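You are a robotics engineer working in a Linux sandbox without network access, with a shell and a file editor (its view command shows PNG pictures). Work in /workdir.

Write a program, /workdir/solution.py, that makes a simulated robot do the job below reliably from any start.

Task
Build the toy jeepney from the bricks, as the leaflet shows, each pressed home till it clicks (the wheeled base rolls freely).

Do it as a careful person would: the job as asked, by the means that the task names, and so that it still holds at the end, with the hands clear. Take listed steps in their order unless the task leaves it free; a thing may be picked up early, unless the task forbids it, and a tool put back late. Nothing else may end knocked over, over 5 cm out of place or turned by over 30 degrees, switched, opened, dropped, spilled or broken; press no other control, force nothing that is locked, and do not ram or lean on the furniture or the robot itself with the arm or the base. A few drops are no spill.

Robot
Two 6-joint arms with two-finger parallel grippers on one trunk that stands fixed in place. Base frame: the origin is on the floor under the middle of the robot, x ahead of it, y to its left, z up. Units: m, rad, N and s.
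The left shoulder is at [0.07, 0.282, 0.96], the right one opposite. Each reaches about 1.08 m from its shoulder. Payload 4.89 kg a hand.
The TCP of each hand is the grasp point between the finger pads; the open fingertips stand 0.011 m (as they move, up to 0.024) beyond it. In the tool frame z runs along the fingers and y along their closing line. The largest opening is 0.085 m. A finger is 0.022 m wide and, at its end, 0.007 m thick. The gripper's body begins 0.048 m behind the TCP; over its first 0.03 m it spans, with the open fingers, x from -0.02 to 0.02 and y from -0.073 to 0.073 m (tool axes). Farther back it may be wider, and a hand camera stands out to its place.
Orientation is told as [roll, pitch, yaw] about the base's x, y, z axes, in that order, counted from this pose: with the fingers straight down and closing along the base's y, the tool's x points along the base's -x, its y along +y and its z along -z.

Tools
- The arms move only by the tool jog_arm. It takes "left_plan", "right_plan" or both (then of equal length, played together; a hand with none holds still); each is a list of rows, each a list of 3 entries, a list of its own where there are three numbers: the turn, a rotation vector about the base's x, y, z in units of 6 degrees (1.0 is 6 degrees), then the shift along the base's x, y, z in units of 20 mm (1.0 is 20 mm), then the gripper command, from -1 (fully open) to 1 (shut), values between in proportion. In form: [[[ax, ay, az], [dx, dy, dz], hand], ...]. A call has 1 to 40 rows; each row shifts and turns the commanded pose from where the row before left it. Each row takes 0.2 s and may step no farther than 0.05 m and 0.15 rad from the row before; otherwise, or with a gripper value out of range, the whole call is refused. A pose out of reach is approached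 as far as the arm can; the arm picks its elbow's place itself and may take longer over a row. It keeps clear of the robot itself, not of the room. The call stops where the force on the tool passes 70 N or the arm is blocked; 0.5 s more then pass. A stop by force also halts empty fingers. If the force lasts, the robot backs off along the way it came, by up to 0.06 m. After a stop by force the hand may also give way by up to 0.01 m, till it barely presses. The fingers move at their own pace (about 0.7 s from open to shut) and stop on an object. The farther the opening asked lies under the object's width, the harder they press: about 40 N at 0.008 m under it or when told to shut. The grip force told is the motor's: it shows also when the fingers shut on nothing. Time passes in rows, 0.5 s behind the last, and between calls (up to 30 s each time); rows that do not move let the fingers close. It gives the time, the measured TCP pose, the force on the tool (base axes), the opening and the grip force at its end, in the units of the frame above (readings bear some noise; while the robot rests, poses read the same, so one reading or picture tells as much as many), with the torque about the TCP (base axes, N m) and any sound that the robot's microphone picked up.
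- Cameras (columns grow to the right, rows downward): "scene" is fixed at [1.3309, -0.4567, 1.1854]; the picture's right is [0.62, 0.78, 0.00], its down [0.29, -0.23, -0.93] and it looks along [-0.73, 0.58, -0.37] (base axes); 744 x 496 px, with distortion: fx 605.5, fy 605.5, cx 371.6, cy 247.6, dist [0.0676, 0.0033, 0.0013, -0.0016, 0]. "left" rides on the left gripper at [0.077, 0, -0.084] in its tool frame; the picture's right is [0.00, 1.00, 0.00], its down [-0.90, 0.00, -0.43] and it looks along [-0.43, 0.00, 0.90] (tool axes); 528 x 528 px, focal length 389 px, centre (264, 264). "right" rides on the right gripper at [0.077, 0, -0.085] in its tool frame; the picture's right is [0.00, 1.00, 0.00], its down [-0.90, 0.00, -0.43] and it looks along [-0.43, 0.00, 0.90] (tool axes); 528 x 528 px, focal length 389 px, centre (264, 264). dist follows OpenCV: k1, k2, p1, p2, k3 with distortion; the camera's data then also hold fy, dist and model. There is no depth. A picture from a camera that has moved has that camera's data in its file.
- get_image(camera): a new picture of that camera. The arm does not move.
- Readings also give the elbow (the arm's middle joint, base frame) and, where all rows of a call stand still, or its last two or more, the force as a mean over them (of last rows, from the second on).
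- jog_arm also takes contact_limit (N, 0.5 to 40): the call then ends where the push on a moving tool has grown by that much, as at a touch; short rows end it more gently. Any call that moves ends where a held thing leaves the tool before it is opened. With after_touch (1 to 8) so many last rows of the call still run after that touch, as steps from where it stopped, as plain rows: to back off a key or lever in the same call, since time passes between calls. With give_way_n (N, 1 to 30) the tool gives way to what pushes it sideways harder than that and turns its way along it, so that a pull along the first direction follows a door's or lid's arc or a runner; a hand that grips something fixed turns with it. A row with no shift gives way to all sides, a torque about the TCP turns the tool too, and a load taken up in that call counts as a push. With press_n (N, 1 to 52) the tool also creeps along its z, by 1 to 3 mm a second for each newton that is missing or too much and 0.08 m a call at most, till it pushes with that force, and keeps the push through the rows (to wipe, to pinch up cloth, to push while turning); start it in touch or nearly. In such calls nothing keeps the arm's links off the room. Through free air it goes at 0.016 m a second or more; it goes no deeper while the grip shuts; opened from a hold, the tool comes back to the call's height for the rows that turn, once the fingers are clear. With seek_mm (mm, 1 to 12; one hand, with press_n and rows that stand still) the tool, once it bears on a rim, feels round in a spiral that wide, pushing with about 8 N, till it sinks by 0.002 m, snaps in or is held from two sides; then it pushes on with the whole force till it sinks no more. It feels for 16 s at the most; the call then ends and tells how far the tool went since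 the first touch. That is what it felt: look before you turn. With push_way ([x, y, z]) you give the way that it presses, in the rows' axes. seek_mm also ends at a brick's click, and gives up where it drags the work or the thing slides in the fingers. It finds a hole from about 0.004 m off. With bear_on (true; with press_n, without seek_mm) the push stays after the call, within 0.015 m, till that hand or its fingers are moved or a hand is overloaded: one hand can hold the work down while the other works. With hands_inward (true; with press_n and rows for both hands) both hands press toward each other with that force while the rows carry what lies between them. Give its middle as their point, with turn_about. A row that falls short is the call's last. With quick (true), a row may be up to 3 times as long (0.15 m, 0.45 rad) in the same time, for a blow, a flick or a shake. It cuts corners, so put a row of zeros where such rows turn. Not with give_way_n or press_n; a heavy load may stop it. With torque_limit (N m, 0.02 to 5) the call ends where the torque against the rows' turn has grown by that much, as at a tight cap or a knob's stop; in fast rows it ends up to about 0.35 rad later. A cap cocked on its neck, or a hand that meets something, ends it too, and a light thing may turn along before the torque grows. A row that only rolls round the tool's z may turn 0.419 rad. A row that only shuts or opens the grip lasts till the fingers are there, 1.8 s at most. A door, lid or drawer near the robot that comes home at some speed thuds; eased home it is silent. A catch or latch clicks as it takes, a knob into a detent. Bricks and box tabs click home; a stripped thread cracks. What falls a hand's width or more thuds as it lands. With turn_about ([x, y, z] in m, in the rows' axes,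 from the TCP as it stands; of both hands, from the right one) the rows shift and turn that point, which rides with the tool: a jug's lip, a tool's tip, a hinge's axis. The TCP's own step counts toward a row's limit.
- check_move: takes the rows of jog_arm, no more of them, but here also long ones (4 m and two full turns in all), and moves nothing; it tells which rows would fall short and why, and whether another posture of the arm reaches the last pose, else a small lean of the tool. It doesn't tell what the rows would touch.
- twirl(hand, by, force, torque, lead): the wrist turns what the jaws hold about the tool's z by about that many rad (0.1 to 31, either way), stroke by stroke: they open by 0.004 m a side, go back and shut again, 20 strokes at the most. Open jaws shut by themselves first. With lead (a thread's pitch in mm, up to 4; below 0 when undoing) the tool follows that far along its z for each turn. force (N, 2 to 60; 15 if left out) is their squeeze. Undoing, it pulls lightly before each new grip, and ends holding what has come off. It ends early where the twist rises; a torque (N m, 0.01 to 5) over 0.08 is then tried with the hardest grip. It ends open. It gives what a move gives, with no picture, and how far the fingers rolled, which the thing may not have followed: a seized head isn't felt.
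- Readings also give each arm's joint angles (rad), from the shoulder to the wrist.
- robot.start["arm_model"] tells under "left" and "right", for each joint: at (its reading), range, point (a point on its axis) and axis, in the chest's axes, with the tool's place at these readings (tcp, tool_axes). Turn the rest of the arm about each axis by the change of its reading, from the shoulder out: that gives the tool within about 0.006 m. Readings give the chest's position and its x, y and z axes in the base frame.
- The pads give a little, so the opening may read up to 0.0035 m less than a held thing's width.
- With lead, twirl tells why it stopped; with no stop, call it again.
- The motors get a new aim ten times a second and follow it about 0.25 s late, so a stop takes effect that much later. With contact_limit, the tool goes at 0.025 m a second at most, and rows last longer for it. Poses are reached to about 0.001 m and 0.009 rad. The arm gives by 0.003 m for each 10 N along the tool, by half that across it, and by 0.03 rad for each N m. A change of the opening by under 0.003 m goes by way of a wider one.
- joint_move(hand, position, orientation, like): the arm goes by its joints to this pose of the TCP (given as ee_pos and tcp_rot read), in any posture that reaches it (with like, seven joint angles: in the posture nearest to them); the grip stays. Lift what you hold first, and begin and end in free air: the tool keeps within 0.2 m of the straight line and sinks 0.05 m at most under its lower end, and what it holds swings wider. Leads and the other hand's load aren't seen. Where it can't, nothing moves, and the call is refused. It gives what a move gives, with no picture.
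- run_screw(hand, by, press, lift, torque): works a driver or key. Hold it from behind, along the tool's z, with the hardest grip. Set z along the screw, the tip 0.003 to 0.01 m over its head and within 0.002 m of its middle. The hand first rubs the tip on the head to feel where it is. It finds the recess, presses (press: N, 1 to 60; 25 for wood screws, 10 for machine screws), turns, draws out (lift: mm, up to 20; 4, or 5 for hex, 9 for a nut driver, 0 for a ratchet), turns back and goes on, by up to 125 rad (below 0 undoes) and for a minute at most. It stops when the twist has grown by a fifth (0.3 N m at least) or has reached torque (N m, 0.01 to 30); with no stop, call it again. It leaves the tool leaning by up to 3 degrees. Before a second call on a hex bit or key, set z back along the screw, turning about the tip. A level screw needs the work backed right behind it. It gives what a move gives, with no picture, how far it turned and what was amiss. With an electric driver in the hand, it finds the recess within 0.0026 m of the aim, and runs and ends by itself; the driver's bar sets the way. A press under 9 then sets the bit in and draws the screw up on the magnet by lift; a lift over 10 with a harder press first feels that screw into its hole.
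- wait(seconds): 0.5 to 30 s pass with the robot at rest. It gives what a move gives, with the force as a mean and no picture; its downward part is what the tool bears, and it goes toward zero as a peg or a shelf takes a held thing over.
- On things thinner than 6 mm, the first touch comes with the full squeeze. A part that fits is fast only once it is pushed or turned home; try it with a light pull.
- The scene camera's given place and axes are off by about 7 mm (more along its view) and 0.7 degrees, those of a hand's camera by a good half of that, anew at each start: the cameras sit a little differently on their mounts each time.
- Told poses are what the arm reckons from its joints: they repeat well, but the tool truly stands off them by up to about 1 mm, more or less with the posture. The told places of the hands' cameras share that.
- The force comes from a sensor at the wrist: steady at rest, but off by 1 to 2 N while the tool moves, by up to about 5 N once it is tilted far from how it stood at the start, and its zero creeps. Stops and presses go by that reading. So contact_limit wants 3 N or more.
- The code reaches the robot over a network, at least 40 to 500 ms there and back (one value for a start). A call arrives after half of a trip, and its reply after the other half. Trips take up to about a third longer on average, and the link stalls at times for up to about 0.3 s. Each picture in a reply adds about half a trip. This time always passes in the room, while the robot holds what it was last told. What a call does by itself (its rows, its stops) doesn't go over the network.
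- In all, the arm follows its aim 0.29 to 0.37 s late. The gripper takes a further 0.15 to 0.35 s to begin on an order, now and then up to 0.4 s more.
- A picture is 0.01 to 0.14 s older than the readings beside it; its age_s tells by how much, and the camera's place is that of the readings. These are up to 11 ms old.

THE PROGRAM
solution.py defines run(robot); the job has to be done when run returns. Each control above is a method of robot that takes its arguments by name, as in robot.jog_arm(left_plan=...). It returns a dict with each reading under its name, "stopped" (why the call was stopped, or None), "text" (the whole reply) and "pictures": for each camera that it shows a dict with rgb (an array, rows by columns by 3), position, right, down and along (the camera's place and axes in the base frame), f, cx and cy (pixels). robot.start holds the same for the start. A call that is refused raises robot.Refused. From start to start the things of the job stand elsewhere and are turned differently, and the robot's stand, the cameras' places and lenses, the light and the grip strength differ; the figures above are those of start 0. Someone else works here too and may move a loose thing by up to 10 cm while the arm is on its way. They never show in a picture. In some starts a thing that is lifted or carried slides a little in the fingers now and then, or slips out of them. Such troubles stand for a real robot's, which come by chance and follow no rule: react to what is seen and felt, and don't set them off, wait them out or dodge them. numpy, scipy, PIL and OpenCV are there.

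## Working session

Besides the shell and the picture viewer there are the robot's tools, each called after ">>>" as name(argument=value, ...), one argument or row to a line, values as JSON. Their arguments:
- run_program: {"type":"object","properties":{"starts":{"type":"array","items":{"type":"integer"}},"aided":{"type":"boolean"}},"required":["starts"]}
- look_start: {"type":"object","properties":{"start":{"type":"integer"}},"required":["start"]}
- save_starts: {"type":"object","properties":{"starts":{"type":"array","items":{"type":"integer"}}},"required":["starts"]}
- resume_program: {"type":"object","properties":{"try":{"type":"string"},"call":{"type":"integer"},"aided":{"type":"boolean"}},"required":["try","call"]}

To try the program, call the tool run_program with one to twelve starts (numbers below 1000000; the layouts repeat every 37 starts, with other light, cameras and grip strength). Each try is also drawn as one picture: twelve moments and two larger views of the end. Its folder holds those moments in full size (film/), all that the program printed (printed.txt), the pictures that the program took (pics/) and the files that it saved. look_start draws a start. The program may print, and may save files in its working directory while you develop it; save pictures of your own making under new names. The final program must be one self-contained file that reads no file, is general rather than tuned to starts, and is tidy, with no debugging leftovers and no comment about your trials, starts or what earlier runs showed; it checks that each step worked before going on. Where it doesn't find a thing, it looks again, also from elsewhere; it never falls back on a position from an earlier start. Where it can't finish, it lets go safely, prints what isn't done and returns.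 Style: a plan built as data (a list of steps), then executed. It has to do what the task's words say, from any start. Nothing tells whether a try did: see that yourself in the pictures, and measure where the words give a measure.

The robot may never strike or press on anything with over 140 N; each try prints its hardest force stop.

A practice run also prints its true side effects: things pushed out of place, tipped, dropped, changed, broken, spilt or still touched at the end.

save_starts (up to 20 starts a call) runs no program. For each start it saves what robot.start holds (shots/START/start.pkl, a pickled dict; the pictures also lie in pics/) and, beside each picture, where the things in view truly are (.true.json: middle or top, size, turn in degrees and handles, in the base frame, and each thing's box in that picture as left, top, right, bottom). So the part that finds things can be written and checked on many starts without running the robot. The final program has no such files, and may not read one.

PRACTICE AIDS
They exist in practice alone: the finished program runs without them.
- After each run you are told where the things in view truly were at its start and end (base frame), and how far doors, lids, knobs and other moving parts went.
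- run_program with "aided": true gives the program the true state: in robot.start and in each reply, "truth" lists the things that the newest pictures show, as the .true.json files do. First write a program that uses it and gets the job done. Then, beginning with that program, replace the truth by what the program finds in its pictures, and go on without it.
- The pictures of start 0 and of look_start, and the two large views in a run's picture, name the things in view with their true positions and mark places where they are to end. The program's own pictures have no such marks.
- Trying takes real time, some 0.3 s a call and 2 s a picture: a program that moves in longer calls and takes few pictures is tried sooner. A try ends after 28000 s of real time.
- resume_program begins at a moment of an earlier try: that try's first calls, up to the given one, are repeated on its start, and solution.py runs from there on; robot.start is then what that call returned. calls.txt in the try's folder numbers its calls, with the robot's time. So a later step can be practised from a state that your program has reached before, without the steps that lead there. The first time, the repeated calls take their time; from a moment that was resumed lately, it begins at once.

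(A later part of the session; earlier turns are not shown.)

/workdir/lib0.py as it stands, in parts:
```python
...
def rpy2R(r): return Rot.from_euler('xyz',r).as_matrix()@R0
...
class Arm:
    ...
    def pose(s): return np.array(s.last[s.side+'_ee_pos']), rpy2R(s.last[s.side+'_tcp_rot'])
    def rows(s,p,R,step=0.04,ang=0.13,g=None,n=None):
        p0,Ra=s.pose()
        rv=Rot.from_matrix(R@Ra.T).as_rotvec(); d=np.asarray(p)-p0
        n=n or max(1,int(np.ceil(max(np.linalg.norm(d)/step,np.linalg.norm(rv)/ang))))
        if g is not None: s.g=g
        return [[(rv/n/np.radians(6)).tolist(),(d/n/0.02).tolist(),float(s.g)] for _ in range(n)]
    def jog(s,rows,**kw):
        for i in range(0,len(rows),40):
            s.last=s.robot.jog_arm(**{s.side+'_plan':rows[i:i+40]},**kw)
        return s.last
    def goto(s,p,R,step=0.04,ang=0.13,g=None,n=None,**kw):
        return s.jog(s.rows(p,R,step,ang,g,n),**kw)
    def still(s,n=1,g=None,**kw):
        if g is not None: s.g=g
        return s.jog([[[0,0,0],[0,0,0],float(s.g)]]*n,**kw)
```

View /workdir/viz/a.png

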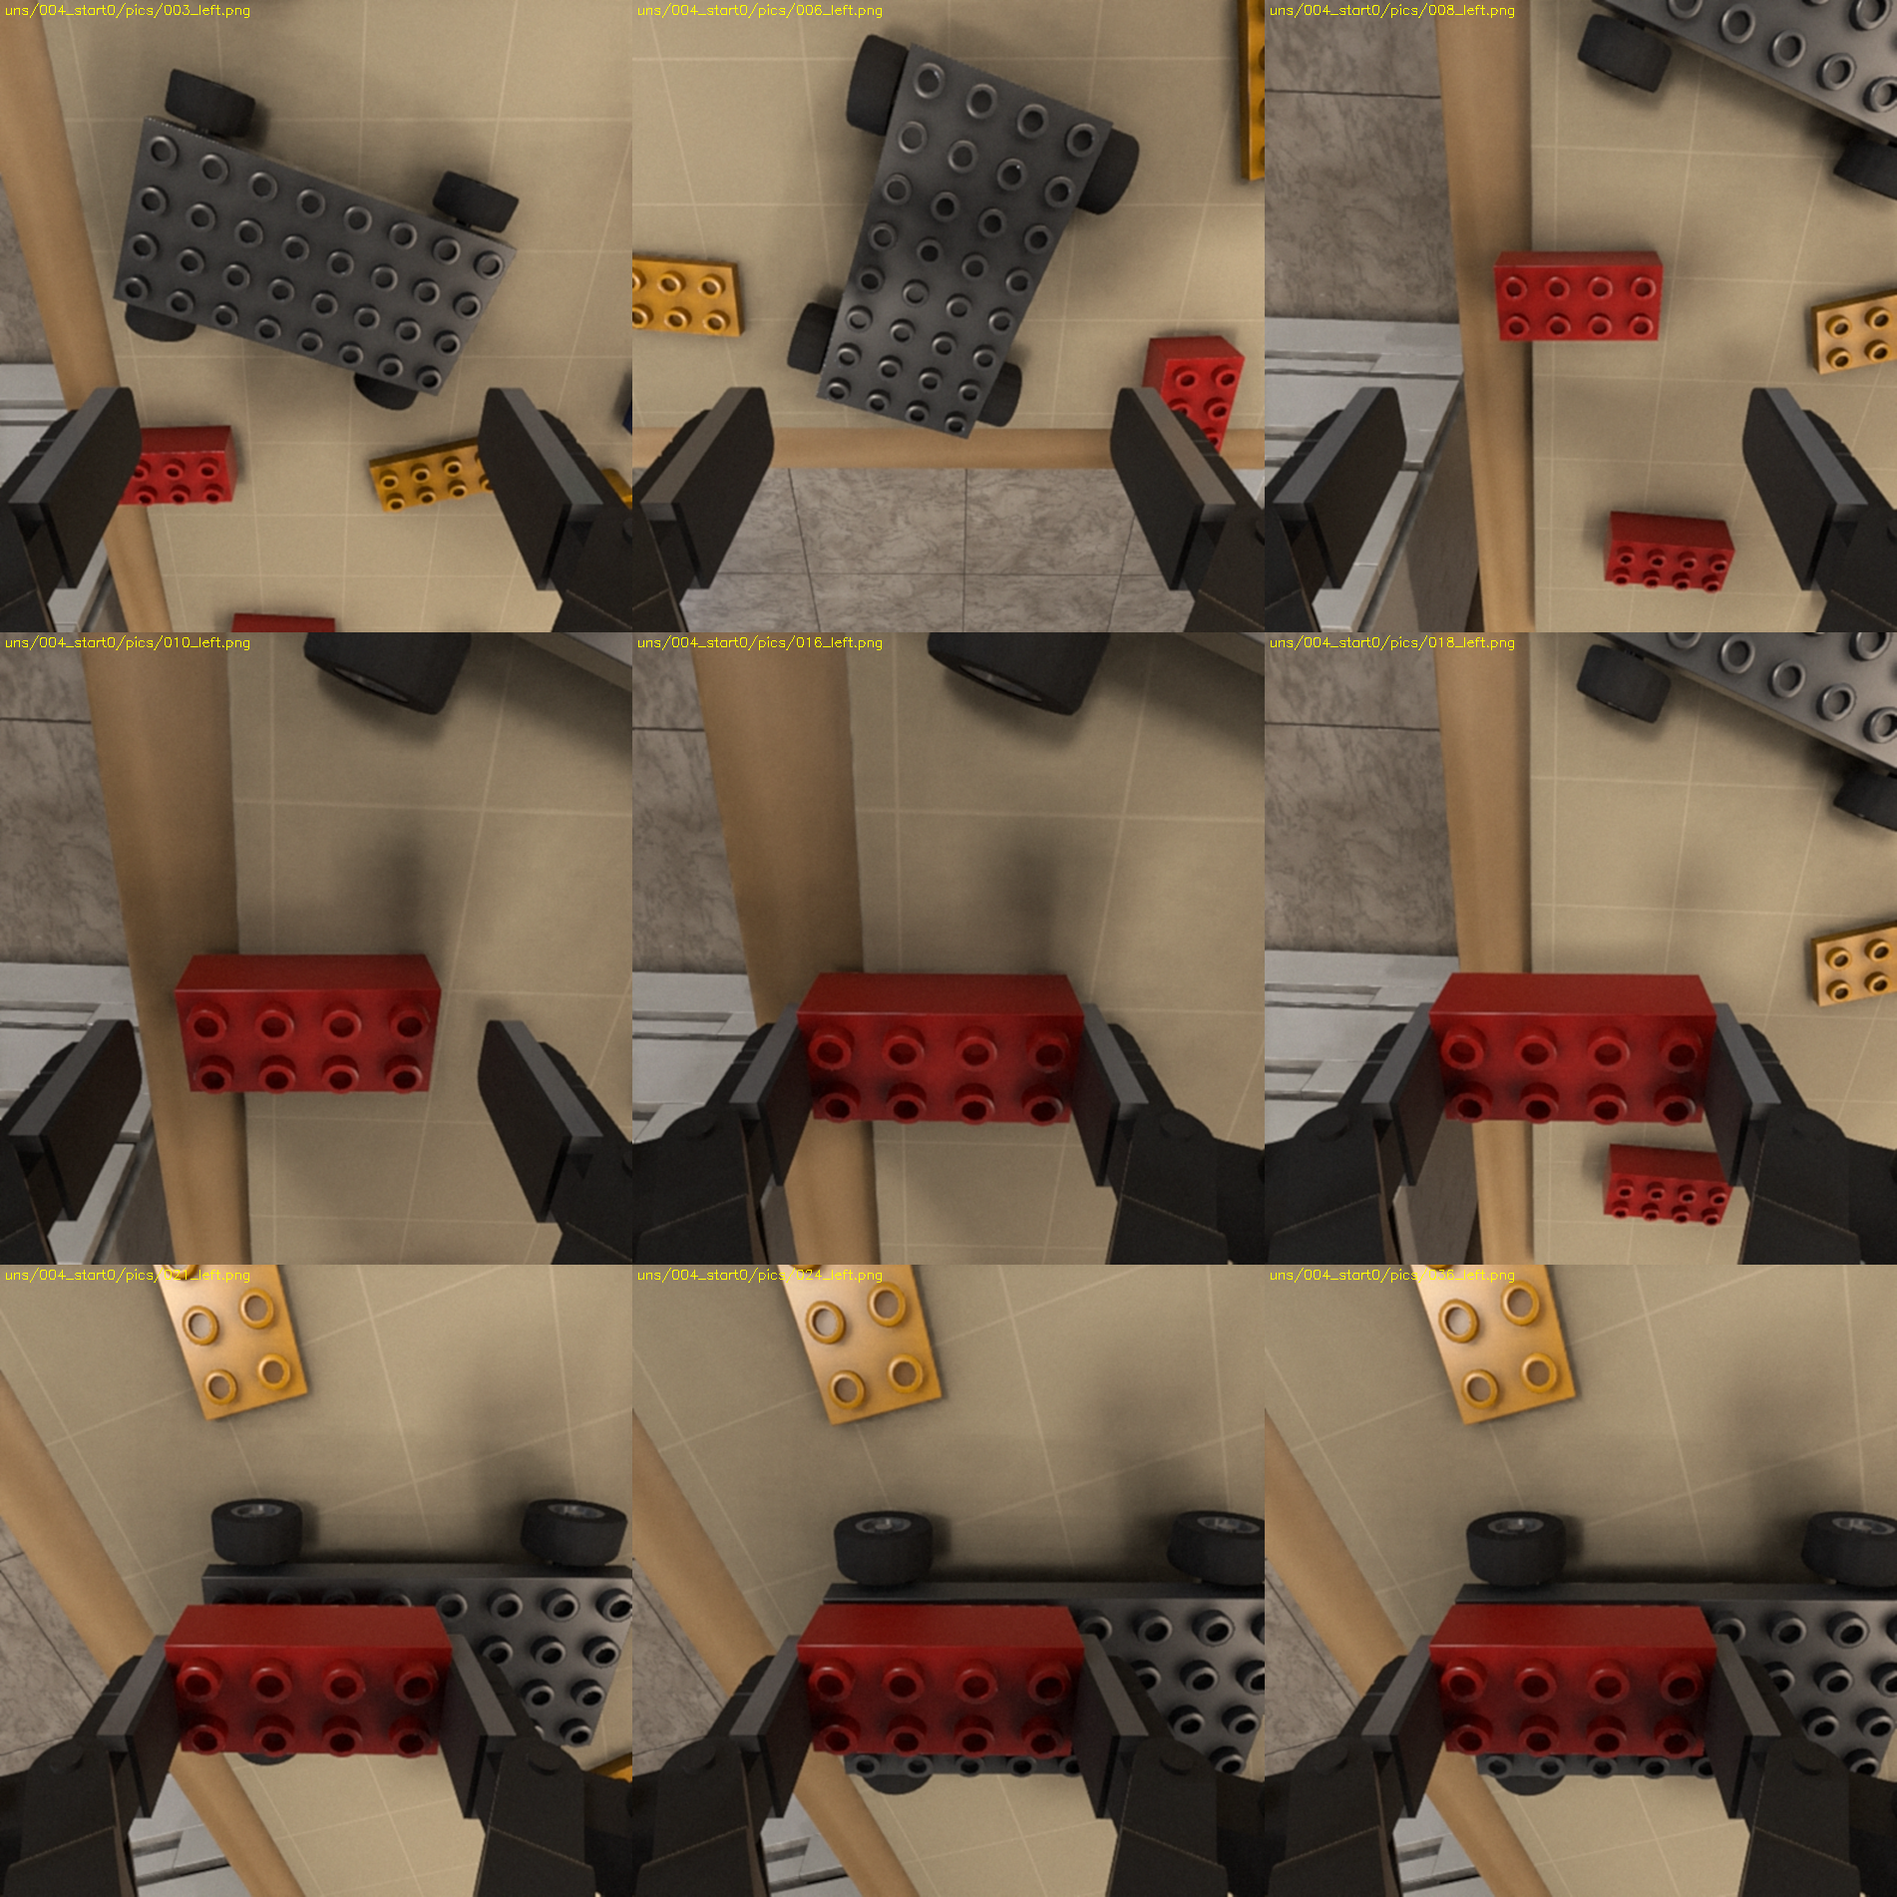

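```bash
cd /workdir; cat >> lib0.py <<'E'
def show(tag,r,side='left'):
    print(tag,'t',r['t'],r[side+'_ee_pos'],r[side+'_tcp_rot'],'F',r[side+'_ft_force'],'T',r[side+'_wrist_torque'],'w',r[side+'_gripper_width'],r[side+'_finger_force'],[l[:200] for l in r['text'].split('\n') if not l.startswith(('left_','right_','chest','t:','left joints','right joints'))])
def truth(robot,names):
    r=robot.get_image(camera='scene')
    for t in r['truth']:
        if any(n in t['name'] for n in names): print('   ',t['name'],t['centre'],t.get('yaw'),t.get('tilt'),t.get('foot_top_z'))
def G(w): return float(np.clip(1-2*w/0.085,-1,1))
def D(yaw): return rpy2R([0,0,np.radians(yaw)])
def row(d=(0,0,0),g=1.,rv=(0,0,0)): return [[float(x)/6 for x in rv],[float(x)/20 for x in d],float(g)]
E
cat runs/004_start0/calls.txt | sed -n 14,22p
cat lib0.py > solution.py; cat >> solution.py <<'E'
def run(robot):
    L=Arm(robot,'left'); L.g=1
    show('s',robot.start)
    show('w',robot.wait(seconds=1))
    show('w',robot.wait(seconds=1))
    for d in [(0.3,0,0)]*4+[(-0.3,0,0)]*4+[(0,0.3,0)]*4+[(0,-0.3,0)]*4+[(0,0,10),(0,0,-10),(10,0,0),(-10,0,0),(0,10,0),(0,-10,0)]:
        show(str(d),L.jog([row(d)]))
    for rv in [(0,0,.2)]*4+[(0,0,-.2)]*4+[(.2,0,0)]*3+[(-.2,0,0)]*3:
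        show('r'+str(rv),L.jog([row(rv=rv)]))
    show('touch',L.jog([row((0,0,-2))]*10,contact_limit=3))
    for n in (20,30,40,50):
        r=L.jog([row()]*8,press_n=n); show('press%d'%n,r); print(r.keys())
        truth(robot,['base','red two'])
E
```

```text
14 19.0 s jog_arm
15 19.1 s get_image
16 20.8 s jog_arm
17 21.8 s jog_arm
18 21.9 s get_image
19 24.3 s jog_arm
20 24.4 s get_image
21 24.6 s get_image
22 26.0 s jog_arm
```

>>> resume_program(
  try="004_start0",
  call=17,
  aided=true,
)

```text
start 0: the program ran to its end; ended at 73 s after 47 calls; force stops 0; side effects: jeepney is still touched; jeepney is still touched; picture: runs/005_start0/film.png
truly, at the start (base frame, m): dark grey wheeled base middle [0.624, 0.081, 0.747], turned 71.0 degrees; red two-by-four brick middle [0.731, 0.01, 0.741], turned 92.0 degrees; red two-by-four brick middle [0.878, 0.062, 0.741], turned -94.0 degrees; blue two-by-four brick middle [0.699, 0.265, 0.741], turned -92.0 degrees; green two-by-two brick middle [0.519, 0.217, 0.741], turned -17.0 degrees; yellow round brick middle [0.749, 0.234, 0.741], turned -106.0 degrees; yellow round brick middle [1.042, 0.145, 0.732], turned 131.0 degrees; green two-by-two sloped brick middle [0.322, 0.073, 0.732], turned 105.0 degrees; white one-by-four window frame middle [0.913, 0.185, 0.75], turned 175.0 degrees; white one-by-four window frame middle [0.397, 0.0, 0.75], turned 13.0 degrees; white one-by-four window frame middle [0.423, 0.296, 0.75], turned -179.0 degrees; yellow two-by-six building plate middle [0.489, 0.064, 0.734], turned -5.0 degrees; yellow two-by-six building plate middle [0.738, 0.16, 0.734], turned 106.0 degrees; orange two-by-two brick middle [0.583, 0.227, 0.741], turned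 90.0 degrees; red one-by-two brick middle [0.447, 0.258, 0.741], turned 108.0 degrees; jeepney leaflet middle [0.664, 0.431, 0.853], turned 2.0 degrees
truly, at the end (base frame, m): dark grey wheeled base middle [0.625, 0.08, 0.747], turned 71.0 degrees; red two-by-four brick middle [0.599, 0.055, 0.773], turned 71.0 degrees; red two-by-four brick middle [0.878, 0.062, 0.741], turned -94.0 degrees; blue two-by-four brick middle [0.699, 0.265, 0.741], turned -92.0 degrees; green two-by-two brick middle [0.519, 0.217, 0.741], turned -17.0 degrees; yellow round brick middle [0.749, 0.234, 0.741], turned -106.0 degrees; yellow round brick middle [1.042, 0.145, 0.732], turned 131.0 degrees; green two-by-two sloped brick middle [0.322, 0.073, 0.732], turned 105.0 degrees; white one-by-four window frame middle [0.913, 0.185, 0.75], turned 175.0 degrees; white one-by-four window frame middle [0.397, 0.0, 0.75], turned 13.0 degrees; white one-by-four window frame middle [0.423, 0.296, 0.75], turned -179.0 degrees; yellow two-by-six building plate middle [0.489, 0.064, 0.734], turned -5.0 degrees; yellow two-by-six building plate middle [0.738, 0.16, 0.734], turned 106.0 degrees; orange two-by-two brick middle [0.583, 0.227, 0.741], turned 90.0 degrees; red one-by-two brick middle [0.447, 0.258, 0.741], turned 108.0 degrees; toy wheel middle [0.571, 0.047, 0.743], turned to -2.4 degrees (shut 0.0, open 360.0)
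truly, parts that move: toy wheel turns from 0 (shut) to 360 (open) degrees: -0 at the start, -3.8 to -0 on the way, -2.4 at the end
-by-four brick [0.878, 0.062, 0.741] -94.0 0 [0.729, 0.752]
press30 t 67.9 [0.5984, 0.0549, 0.7867] [-0.01, 0.0, -0.326] F [-6.9, 2.9, 29.5] T [-0.24, 0.38, -0.01] w 0.0635 39.4 []
dict_keys(['stopped', 'text', 't', 'left_ee_pos', 'left_tcp_rot', 'left_ft_force', 'left_mean force', 'left_wrist_torque', 'left_gripper_width', 'left_finger_force', 'left_joint angles', 'left_elbow', 'right_ee_pos', 'right_tcp_rot', 'right_ft_force', 'right_mean force', 'right_wrist_torque', 'right_gripper_width', 'right_finger_force', 'right_joint angles', 'right_elbow', "left joints allow a turn about the tool's z of", 'chest position', 'chest axes', 'truth', 'pictures'])
    dark grey wheeled base [0.624, 0.079, 0.747] 70.0 0 [0.729, 0.765]
    red two-by-four brick [0.599, 0.055, 0.776] 71.0 1 [0.764, 0.789]
    red two-by-four brick [0.878, 0.062, 0.741] -94.0 0 [0.729, 0.752]
press40 t 70.5 [0.5988, 0.0557, 0.7832] [0.003, -0.009, -0.328] F [-12.7, 4.6, 39.1] T [0.12, -0.07, 0.0] w 0.0635 40.0 []
dict_keys(['stopped', 'text', 't', 'left_ee_pos', 'left_tcp_rot', 'left_ft_force', 'left_mean force', 'left_wrist_torque', 'left_gripper_width', 'left_finger_force', 'left_joint angles', 'left_elbow', 'right_ee_pos', 'right_tcp_rot', 'right_ft_force', 'right_mean force', 'right_wrist_torque', 'right_gripper_width', 'right_finger_force', 'right_joint angles', 'right_elbow', "left joints allow a turn about the tool's z of", 'chest position', 'chest axes', 'truth', 'pictures'])
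    dark grey wheeled base [0.624, 0.08, 0.747] 71.0 0 [0.729, 0.765]
    red two-by-four brick [0.599, 0.055, 0.773] 71.0 1 [0.761, 0.785]
    red two-by-four brick [0.878, 0.062, 0.741] -94.0 0 [0.729, 0.752]
press50 t 73.0 [0.599, 0.0554, 0.7829] [0.009, -0.011, -0.325] F [-13.8, 4.7, 49.6] T [0.31, -0.11, 0.1] w 0.0635 39.7 []
dict_keys(['stopped', 'text', 't', 'left_ee_pos', 'left_tcp_rot', 'left_ft_force', 'left_mean force', 'left_wrist_torque', 'left_gripper_width', 'left_finger_force', 'left_joint angles', 'left_elbow', 'right_ee_pos', 'right_tcp_rot', 'right_ft_force', 'right_mean force', 'right_wrist_torque', 'right_gripper_width', 'right_finger_force', 'right_joint angles', 'right_elbow', "left joints allow a turn about the tool's z of", 'chest position', 'chest axes', 'truth', 'pictures'])
    dark grey wheeled base [0.625, 0.08, 0.747] 71.0 0 [0.729, 0.765]
    red two-by-four brick [0.599, 0.055, 0.773] 71.0 1 [0.761, 0.785]
    red two-by-four brick [0.878, 0.062, 0.741] -94.0 0 [0.729, 0.752]
```

```bash
cd /workdir; grep -v dict_keys runs/005_start0/printed.txt | cut -c1-200 | head -46
```

```text
s t 21.8 [0.5985, 0.0558, 0.7998] [-0.002, 0.0, -0.334] F [-0.3, -0.4, 0.4] T [0.05, -0.03, 0.0] w 0.0635 39.4 []
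w t 23.4 [0.5984, 0.0559, 0.7997] [-0.002, 0.0, -0.334] F [0.0, 0.4, 0.4] T [-0.07, 0.02, 0.02] w 0.0635 40.0 []
w t 25.0 [0.5984, 0.0559, 0.7997] [-0.002, 0.0, -0.334] F [-0.5, 0.7, 0.6] T [-0.12, -0.05, 0.02] w 0.0635 39.2 []
(0.3, 0, 0) t 26.0 [0.5984, 0.0559, 0.7997] [-0.002, 0.0, -0.334] F [-0.4, 0.3, 0.5] T [-0.06, -0.05, 0.02] w 0.0635 40.1 []
(0.3, 0, 0) t 27.0 [0.5989, 0.0552, 0.7994] [-0.002, 0.0, -0.334] F [-0.4, 0.9, 1.0] T [-0.15, -0.05, 0.02] w 0.0635 39.8 []
(0.3, 0, 0) t 28.0 [0.5989, 0.0552, 0.7994] [-0.002, 0.0, -0.334] F [-0.7, 0.4, 0.8] T [-0.06, -0.08, 0.02] w 0.0635 39.8 []
(0.3, 0, 0) t 29.0 [0.5998, 0.0562, 0.7994] [-0.002, 0.0, -0.334] F [0.3, 0.3, 1.2] T [-0.04, 0.06, 0.02] w 0.0635 40.1 []
(-0.3, 0, 0) t 30.0 [0.5998, 0.0561, 0.7994] [-0.002, 0.0, -0.334] F [-0.2, 0.1, 1.0] T [-0.02, -0.01, 0.02] w 0.0635 39.4 []
(-0.3, 0, 0) t 30.9 [0.5991, 0.0555, 0.7994] [-0.002, 0.0, -0.334] F [0.2, 0.9, 0.9] T [-0.13, 0.02, 0.02] w 0.0635 39.6 []
(-0.3, 0, 0) t 31.9 [0.599, 0.0554, 0.7994] [-0.002, 0.0, -0.334] F [0.1, 0.7, 0.4] T [-0.11, 0.03, 0.01] w 0.0635 39.4 []
(-0.3, 0, 0) t 32.9 [0.5984, 0.0559, 0.7994] [-0.002, 0.0, -0.334] F [0.1, 0.7, 0.6] T [-0.1, 0.01, 0.01] w 0.0635 39.7 []
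(0, 0.3, 0) t 33.9 [0.5983, 0.0558, 0.7994] [-0.002, 0.0, -0.334] F [0.1, 0.6, 0.4] T [-0.09, 0.02, 0.01] w 0.0635 40.1 []
(0, 0.3, 0) t 34.9 [0.5983, 0.0558, 0.7994] [-0.002, 0.0, -0.334] F [0.0, 0.8, 0.5] T [-0.11, 0.0, 0.01] w 0.0635 39.9 []
(0, 0.3, 0) t 35.9 [0.5988, 0.0566, 0.7994] [-0.002, 0.0, -0.334] F [0.3, 0.4, 0.9] T [-0.05, 0.05, 0.0] w 0.0635 39.5 []
(0, 0.3, 0) t 36.9 [0.5987, 0.0566, 0.7994] [-0.002, 0.0, -0.334] F [-0.1, 0.5, 0.2] T [-0.06, -0.01, 0.01] w 0.0635 39.1 []
(0, -0.3, 0) t 37.9 [0.5988, 0.0566, 0.7994] [-0.002, 0.0, -0.334] F [0.2, 0.6, 0.3] T [-0.08, 0.03, 0.01] w 0.0635 39.9 []
(0, -0.3, 0) t 38.8 [0.5987, 0.0566, 0.7994] [-0.002, 0.0, -0.334] F [0.0, 0.4, 0.4] T [-0.04, 0.0, 0.01] w 0.0635 40.0 []
(0, -0.3, 0) t 39.9 [0.5982, 0.0559, 0.7993] [-0.002, 0.0, -0.334] F [0.0, 0.8, -0.3] T [-0.1, 0.01, 0.01] w 0.0635 39.9 []
(0, -0.3, 0) t 40.9 [0.5982, 0.0559, 0.7993] [-0.002, 0.0, -0.334] F [-0.1, 1.1, -0.3] T [-0.13, -0.01, 0.0] w 0.0635 39.8 []
(0, 0, 10) t 41.8 [0.5981, 0.0561, 0.8095] [-0.002, 0.0, -0.334] F [-0.4, 0.5, 0.5] T [-0.07, -0.05, 0.0] w 0.0635 39.9 []
(0, 0, -10) t 42.8 [0.5985, 0.0558, 0.8] [-0.002, 0.0, -0.334] F [0.0, 0.5, 0.6] T [-0.08, 0.02, 0.02] w 0.0635 39.9 []
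(10, 0, 0) t 43.8 [0.6083, 0.0558, 0.7994] [-0.002, 0.002, -0.334] F [-0.3, 0.6, 0.6] T [-0.08, -0.04, 0.02] w 0.0635 39.5 []
(-10, 0, 0) t 44.8 [0.5985, 0.0556, 0.7995] [-0.002, -0.001, -0.328] F [-0.9, 0.9, 0.3] T [-0.11, -0.13, 0.03] w 0.0635 39.6 []
(0, 10, 0) t 45.8 [0.5979, 0.0657, 0.7994] [-0.002, -0.002, -0.324] F [0.2, -0.1, 0.3] T [0.01, 0.02, 0.02] w 0.0635 39.8 []
(0, -10, 0) t 46.8 [0.5985, 0.0564, 0.7998] [-0.002, -0.002, -0.326] F [-0.1, 0.9, 0.1] T [-0.13, 0.01, 0.01] w 0.0635 39.5 []
r(0, 0, 0.2) t 47.8 [0.5987, 0.0565, 0.7998] [-0.002, -0.002, -0.326] F [0.0, 0.5, 0.6] T [-0.06, 0.01, 0.02] w 0.0635 39.8 []
r(0, 0, 0.2) t 48.8 [0.5986, 0.0565, 0.7998] [-0.002, -0.002, -0.326] F [0.2, 1.0, 0.4] T [-0.15, 0.03, 0.01] w 0.0635 39.2 []
r(0, 0, 0.2) t 49.7 [0.5981, 0.0557, 0.7995] [-0.002, -0.002, -0.318] F [0.4, 0.3, 0.1] T [-0.03, 0.07, 0.02] w 0.0635 39.9 []
r(0, 0, 0.2) t 50.7 [0.5982, 0.0558, 0.7995] [-0.002, -0.002, -0.318] F [-0.4, 0.7, 0.0] T [-0.1, -0.03, 0.01] w 0.0635 39.2 []
r(0, 0, -0.2) t 51.7 [0.5982, 0.0558, 0.7995] [-0.002, -0.002, -0.318] F [-0.4, 0.7, -0.3] T [-0.09, -0.02, 0.02] w 0.0635 39.6 []
r(0, 0, -0.2) t 52.7 [0.5982, 0.0558, 0.7995] [-0.002, -0.002, -0.318] F [-0.5, 1.0, 0.8] T [-0.13, -0.05, 0.01] w 0.0635 39.6 []
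r(0, 0, -0.2) t 53.7 [0.5982, 0.0558, 0.7995] [-0.002, -0.002, -0.326] F [-0.6, 0.8, 0.3] T [-0.1, -0.06, 0.01] w 0.0635 39.4 []
r(0, 0, -0.2) t 54.7 [0.5982, 0.0558, 0.7995] [-0.002, -0.002, -0.326] F [-0.2, 1.0, 0.7] T [-0.13, -0.03, 0.0] w 0.0635 40.1 []
r(0.2, 0, 0) t 55.7 [0.5982, 0.0558, 0.7995] [-0.002, -0.002, -0.326] F [0.0, 1.4, 0.5] T [-0.21, 0.02, 0.01] w 0.0635 39.6 []
r(0.2, 0, 0) t 56.7 [0.5982, 0.0558, 0.7995] [0.007, -0.005, -0.326] F [0.4, 0.4, -0.6] T [-0.05, 0.06, 0.01] w 0.0635 39.9 []
r(0.2, 0, 0) t 57.6 [0.5982, 0.0557, 0.7994] [0.009, 0.003, -0.326] F [0.1, 0.3, 0.1] T [-0.03, 0.01, 0.02] w 0.0635 39.3 []
r(-0.2, 0, 0) t 58.6 [0.5982, 0.0557, 0.7994] [0.009, 0.003, -0.326] F [0.4, 0.2, 0.3] T [-0.02, 0.07, 0.02] w 0.0635 39.8 []
r(-0.2, 0, 0) t 59.6 [0.5982, 0.0557, 0.7995] [0.007, -0.005, -0.327] F [-0.1, 1.3, 0.9] T [-0.18, 0.0, 0.01] w 0.0635 39.2 []
r(-0.2, 0, 0) t 60.6 [0.5982, 0.0557, 0.7995] [-0.002, -0.002, -0.326] F [-0.1, 0.7, 0.2] T [-0.09, -0.02, 0.02] w 0.0635 39.3 []
touch t 62.9 [0.5983, 0.0556, 0.7881] [-0.002, -0.002, -0.326] F [-0.1, 0.5, 0.4] T [-0.1, -0.02, 0.02] w 0.0635 39.8 ["stopped in row 8 (left hand): the force on the tool changed by as much as was as
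press20 t 65.3 [0.5984, 0.0554, 0.7876] [-0.012, 0.003, -0.328] F [-4.3, 2.2, 19.5] T [-0.33, 0.36, -0.03] w 0.0635 39.6 []
    dark grey wheeled base [0.624, 0.08, 0.747] 70.0 0 [0.729, 0.766]
    red two-by-four brick [0.599, 0.055, 0.777] 71.0 0 [0.765, 0.789]
    red two-by-four brick [0.878, 0.062, 0.741] -94.0 0 [0.729, 0.752]
press30 t 67.9 [0.5984, 0.0549, 0.7867] [-0.01, 0.0, -0.326] F [-6.9, 2.9, 29.5] T [-0.24, 0.38, -0.01] w 0.0635 39.4 []
    dark grey wheeled base [0.624, 0.079, 0.747] 70.0 0 [0.729, 0.765]
```

```bash
cd /workdir; python3 - <<'E'
s=open('lib0.py').read()
s=s.replace("p0,Ra=s.pose()\n","p0,Ra=s.p,s.R\n        s.p,s.R=np.array(p,float),R\n")
s=s.replace("        return s.last\n    def goto","        if s.last['stopped'] or 'press_n' in kw: s.p,s.R=s.pose()\n        return s.last\n    def goto")
open('lib0.py','w').write(s)
E
cat lib0.py > solution.py; cat >> solution.py <<'E'
B=np.array([0.624,0.081]); BY=71
def on(dx,dy):
    c,s=np.cos(np.radians(BY)),np.sin(np.radians(BY))
    return B+np.array([[c,-s],[s,c]])@[dx,dy]
def run(robot):
    L=Arm(robot,'left')
    L.goto([0.62,0.15,1.0],D(0))
    L.goto([0.731,0.01,0.83],D(2))
    show('down',L.goto([0.731,0.01,0.757],D(2)))
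    show('close',L.still(1,g=1))
    L.goto([0.731,0.01,0.83],D(2))
    xy=on(-0.032,0.016)
    L.goto([*xy,0.83],D(-19))
    show('over',L.goto([*xy,0.797],D(-19)))
    show('touch',L.goto([*xy,0.785],D(-19),step=0.001,contact_limit=3))
    for k in range(12):
        show('step',L.jog([row((0,0,-1.5))]+[row()]*2))
        if 'lick' in L.last['text']: break
    truth(robot,['base','red two'])
    L.p,L.R=L.pose()
    show('open',L.still(1,g=-1))
E
```

```text
(no output)
```

>>> run_program(
  starts=[0],
  aided=true,
)

```text
start 0: the program ran to its end; ended at 27 s after 18 calls; force stops 0; side effects: none; picture: runs/006_start0/film.png
truly, at the start (base frame, m): dark grey wheeled base middle [0.624, 0.081, 0.747], turned 71.0 degrees; red two-by-four brick middle [0.731, 0.01, 0.741], turned 92.0 degrees; red two-by-four brick middle [0.878, 0.062, 0.741], turned -94.0 degrees; blue two-by-four brick middle [0.699, 0.265, 0.741], turned -92.0 degrees; green two-by-two brick middle [0.519, 0.217, 0.741], turned -17.0 degrees; yellow round brick middle [0.749, 0.234, 0.741], turned -106.0 degrees; yellow round brick middle [1.042, 0.145, 0.732], turned 131.0 degrees; green two-by-two sloped brick middle [0.322, 0.073, 0.732], turned 105.0 degrees; white one-by-four window frame middle [0.913, 0.185, 0.75], turned 175.0 degrees; white one-by-four window frame middle [0.397, 0.0, 0.75], turned 13.0 degrees; white one-by-four window frame middle [0.423, 0.296, 0.75], turned -179.0 degrees; yellow two-by-six building plate middle [0.489, 0.064, 0.734], turned -5.0 degrees; yellow two-by-six building plate middle [0.738, 0.16, 0.734], turned 106.0 degrees; orange two-by-two brick middle [0.583, 0.227, 0.741], turned 90.0 degrees; red one-by-two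 brick middle [0.447, 0.258, 0.741], turned 108.0 degrees; jeepney leaflet middle [0.664, 0.431, 0.853], turned 2.0 degrees
truly, at the end (base frame, m): dark grey wheeled base middle [0.624, 0.081, 0.747], turned 71.0 degrees; red two-by-four brick middle [0.599, 0.056, 0.773], turned 71.0 degrees; red two-by-four brick middle [0.878, 0.062, 0.741], turned -94.0 degrees; blue two-by-four brick middle [0.699, 0.265, 0.741], turned -92.0 degrees; green two-by-two brick middle [0.519, 0.217, 0.741], turned -17.0 degrees; yellow round brick middle [0.749, 0.234, 0.741], turned -106.0 degrees; yellow round brick middle [1.042, 0.145, 0.732], turned 131.0 degrees; green two-by-two sloped brick middle [0.322, 0.073, 0.732], turned 105.0 degrees; white one-by-four window frame middle [0.913, 0.185, 0.75], turned 175.0 degrees; white one-by-four window frame middle [0.397, 0.0, 0.75], turned 13.0 degrees; white one-by-four window frame middle [0.423, 0.296, 0.75], turned -179.0 degrees; yellow two-by-six building plate middle [0.489, 0.064, 0.734], turned -5.0 degrees; yellow two-by-six building plate middle [0.738, 0.16, 0.734], turned 106.0 degrees; orange two-by-two brick middle [0.583, 0.227, 0.741], turned 90.0 degrees; toy wheel middle [0.57, 0.047, 0.743], turned to -1.9 degrees (shut 0.0, open 360.0); toy wheel middle [0.646, 0.021, 0.743], turned to -0.2 degrees (shut 0.0, open 360.0)
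truly, parts that move: toy wheel turns from 0 (shut) to 360 (open) degrees: -0 at the start, -4 to 0.7 on the way, -1.9 at the end; toy wheel turns from 0 (shut) to 360 (open) degrees: -1.9 at the start, -1.9 to -1.9 on the way, -1.9 at the end; toy wheel turns from 0 (shut) to 360 (open) degrees: -0.2 at the start, -0.2 to -0.2 on the way, -0.2 at the end
down t 5.2 [0.7314, 0.0094, 0.7565] [0.0, 0.0, 0.035] F [-0.6, 0.6, 0.9] T [-0.08, -0.07, 0.02] w 0.0853 0.1 []
close t 7.4 [0.7313, 0.0094, 0.7566] [0.0, 0.0, 0.035] F [-0.1, 0.4, 0.6] T [-0.05, -0.02, 0.01] w 0.0635 40.2 []
over t 11.2 [0.5991, 0.056, 0.7965] [0.0, 0.0, -0.328] F [0.0, 0.5, 0.8] T [-0.06, 0.0, 0.03] w 0.0635 39.4 []
touch t 13.5 [0.5991, 0.0562, 0.792] [0.0, 0.0, -0.33] F [0.3, 0.9, 2.2] T [-0.16, 0.0, 0.0] w 0.0635 39.8 ["stopped in row 8 (left hand): the force on the tool changed by as much as was asked; the commanded pose now lies on the row's line, as far along as the tool got"]
step t 14.9 [0.5991, 0.0562, 0.792] [0.0, 0.0, -0.328] F [-0.9, 1.5, 4.3] T [-0.21, -0.09, 0.0] w 0.0635 39.5 []
step t 16.3 [0.5991, 0.0561, 0.7919] [0.0, -0.002, -0.328] F [-1.5, 1.4, 8.6] T [-0.12, 0.04, 0.01] w 0.0635 39.6 []
step t 17.6 [0.599, 0.0559, 0.7918] [0.0, -0.002, -0.328] F [-2.2, 1.7, 10.0] T [-0.13, 0.04, 0.01] w 0.0635 39.6 []
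step t 19.0 [0.599, 0.0557, 0.7917] [0.0, -0.002, -0.328] F [-2.6, 1.9, 13.4] T [-0.11, 0.1, 0.02] w 0.0635 40.4 []
step t 20.4 [0.5989, 0.0554, 0.7917] [0.0, -0.002, -0.328] F [-3.5, 2.1, 17.0] T [-0.08, 0.17, 0.02] w 0.0635 39.9 []
step t 21.8 [0.5989, 0.0551, 0.7916] [0.0, -0.002, -0.328] F [-5.0, 1.4, 19.2] T [0.05, 0.05, 0.04] w 0.0635 39.6 []
step t 23.2 [0.5991, 0.0557, 0.791] [-0.002, -0.004, -0.328] F [-4.3, 2.2, 22.8] T [-0.07, 0.13, 0.02] w 0.0635 39.8 []
step t 24.6 [0.5992, 0.0554, 0.7884] [0.0, -0.002, -0.328] F [-5.4, 2.4, 19.2] T [-0.03, 0.07, 0.05] w 0.0635 40.0 ['heard: click']
    dark grey wheeled base [0.624, 0.081, 0.747] 71.0 0 [0.729, 0.765]
    red two-by-four brick [0.599, 0.056, 0.773] 71.0 0 [0.761, 0.785]
    red two-by-four brick [0.878, 0.062, 0.741] -94.0 0 [0.729, 0.752]
open t 26.6 [0.5991, 0.0554, 0.7884] [0.0, -0.002, -0.328] F [-0.2, 0.2, 0.5] T [-0.03, -0.01, 0.02] w 0.0853 0.0 []
```

```bash
cd /workdir; cat $(ls -d runs/* | tail -1)/printed.txt | cut -c1-260
```

```text
down t 5.2 [0.7314, 0.0094, 0.7565] [0.0, 0.0, 0.035] F [-0.6, 0.6, 0.9] T [-0.08, -0.07, 0.02] w 0.0853 0.1 []
close t 7.4 [0.7313, 0.0094, 0.7566] [0.0, 0.0, 0.035] F [-0.1, 0.4, 0.6] T [-0.05, -0.02, 0.01] w 0.0635 40.2 []
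over t 11.2 [0.5991, 0.056, 0.7965] [0.0, 0.0, -0.328] F [0.0, 0.5, 0.8] T [-0.06, 0.0, 0.03] w 0.0635 39.4 []
touch t 13.5 [0.5991, 0.0562, 0.792] [0.0, 0.0, -0.33] F [0.3, 0.9, 2.2] T [-0.16, 0.0, 0.0] w 0.0635 39.8 ["stopped in row 8 (left hand): the force on the tool changed by as much as was asked; the commanded pose now lies on the row's line, as far along as the
step t 14.9 [0.5991, 0.0562, 0.792] [0.0, 0.0, -0.328] F [-0.9, 1.5, 4.3] T [-0.21, -0.09, 0.0] w 0.0635 39.5 []
step t 16.3 [0.5991, 0.0561, 0.7919] [0.0, -0.002, -0.328] F [-1.5, 1.4, 8.6] T [-0.12, 0.04, 0.01] w 0.0635 39.6 []
step t 17.6 [0.599, 0.0559, 0.7918] [0.0, -0.002, -0.328] F [-2.2, 1.7, 10.0] T [-0.13, 0.04, 0.01] w 0.0635 39.6 []
step t 19.0 [0.599, 0.0557, 0.7917] [0.0, -0.002, -0.328] F [-2.6, 1.9, 13.4] T [-0.11, 0.1, 0.02] w 0.0635 40.4 []
step t 20.4 [0.5989, 0.0554, 0.7917] [0.0, -0.002, -0.328] F [-3.5, 2.1, 17.0] T [-0.08, 0.17, 0.02] w 0.0635 39.9 []
step t 21.8 [0.5989, 0.0551, 0.7916] [0.0, -0.002, -0.328] F [-5.0, 1.4, 19.2] T [0.05, 0.05, 0.04] w 0.0635 39.6 []
step t 23.2 [0.5991, 0.0557, 0.791] [-0.002, -0.004, -0.328] F [-4.3, 2.2, 22.8] T [-0.07, 0.13, 0.02] w 0.0635 39.8 []
step t 24.6 [0.5992, 0.0554, 0.7884] [0.0, -0.002, -0.328] F [-5.4, 2.4, 19.2] T [-0.03, 0.07, 0.05] w 0.0635 40.0 ['heard: click']
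    dark grey wheeled base [0.624, 0.081, 0.747] 71.0 0 [0.729, 0.765]
    red two-by-four brick [0.599, 0.056, 0.773] 71.0 0 [0.761, 0.785]
    red two-by-four brick [0.878, 0.062, 0.741] -94.0 0 [0.729, 0.752]
open t 26.6 [0.5991, 0.0554, 0.7884] [0.0, -0.002, -0.328] F [-0.2, 0.2, 0.5] T [-0.03, -0.01, 0.02] w 0.0853 0.0 []
```

```bash
cd /workdir
cat > truthlib.py <<'E'
import json,pickle,numpy as np
def things(s):
    s%=37
    T={}
    for c in ['scene','left','right']:
        for t in json.load(open(f'/workdir/shots/{s}/pics/000_{c}.true.json'))['things']:
            if 'size' in t: T[(t['name'],tuple(t['centre']))]=t
    return list(T.values())
E
python3 - <<'E'
from truthlib import *
import cv2
S=np.full((5*330,8*240,3),255,np.uint8)
col={'red':(0,0,220),'blue':(220,0,0),'green':(0,150,0),'yellow':(0,200,230),'orange':(0,120,255),'white':(170,170,170),'dark':(50,50,50),'jeepney':(255,0,255),'beige':(100,160,180)}
for s in range(37):
    r,c=divmod(s,8)
    f=lambda p:(int(c*240+130-p[1]*230),int(r*330+310-p[0]*250))
    cv2.putText(S,str(s),(c*240+4,r*330+20),0,0.7,(0,0,0),2)
    cv2.rectangle(S,(c*240,r*330),(c*240+240,r*330+330),(0,0,0),1)
    for y in (0.42,-0.42):
        cv2.circle(S,f((0.06,y)),4,(0,0,0),-1)
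        a=np.linspace(-1.4,1.4,200); P=[(0.06+0.92*np.cos(t),y+0.92*np.sin(t)) for t in a]
        for p in P:
            if abs(p[1])<0.45 and p[0]>0.3: cv2.circle(S,f(p),0,(200,120,120),-1)
    for t in things(s):
        a=np.radians(t['yaw']); Rm=np.array([[np.cos(a),-np.sin(a)],[np.sin(a),np.cos(a)]])
        q=np.array([[1,1],[1,-1],[-1,-1],[-1,1]])*np.array(t['size'][:2])/2@Rm.T+t['centre'][:2]
        k=t['name'].split()[0]
        if k=='beige': print(s,t)
        pts=np.array([f(p) for p in q])
        if k in('beige','jeepney'): cv2.polylines(S,[pts],True,col[k],1)
        else: cv2.fillPoly(S,[pts],col[k])
cv2.imwrite('viz/a.png',S)
E
```

```text
2 {'name': 'beige project board', 'centre': [0.718, -0.011, 0.724], 'size': [0.62, 0.32, 0.009], 'yaw': -45.0, 'tilt': 0, 'foot_top_z': [0.72, 0.729], 'box': [140, 0, 528, 481]}
28 {'name': 'beige project board', 'centre': [0.715, 0.15, 0.724], 'size': [0.62, 0.32, 0.009], 'yaw': 0.0, 'tilt': 0, 'foot_top_z': [0.72, 0.729], 'box': [264, 0, 528, 500]}
```

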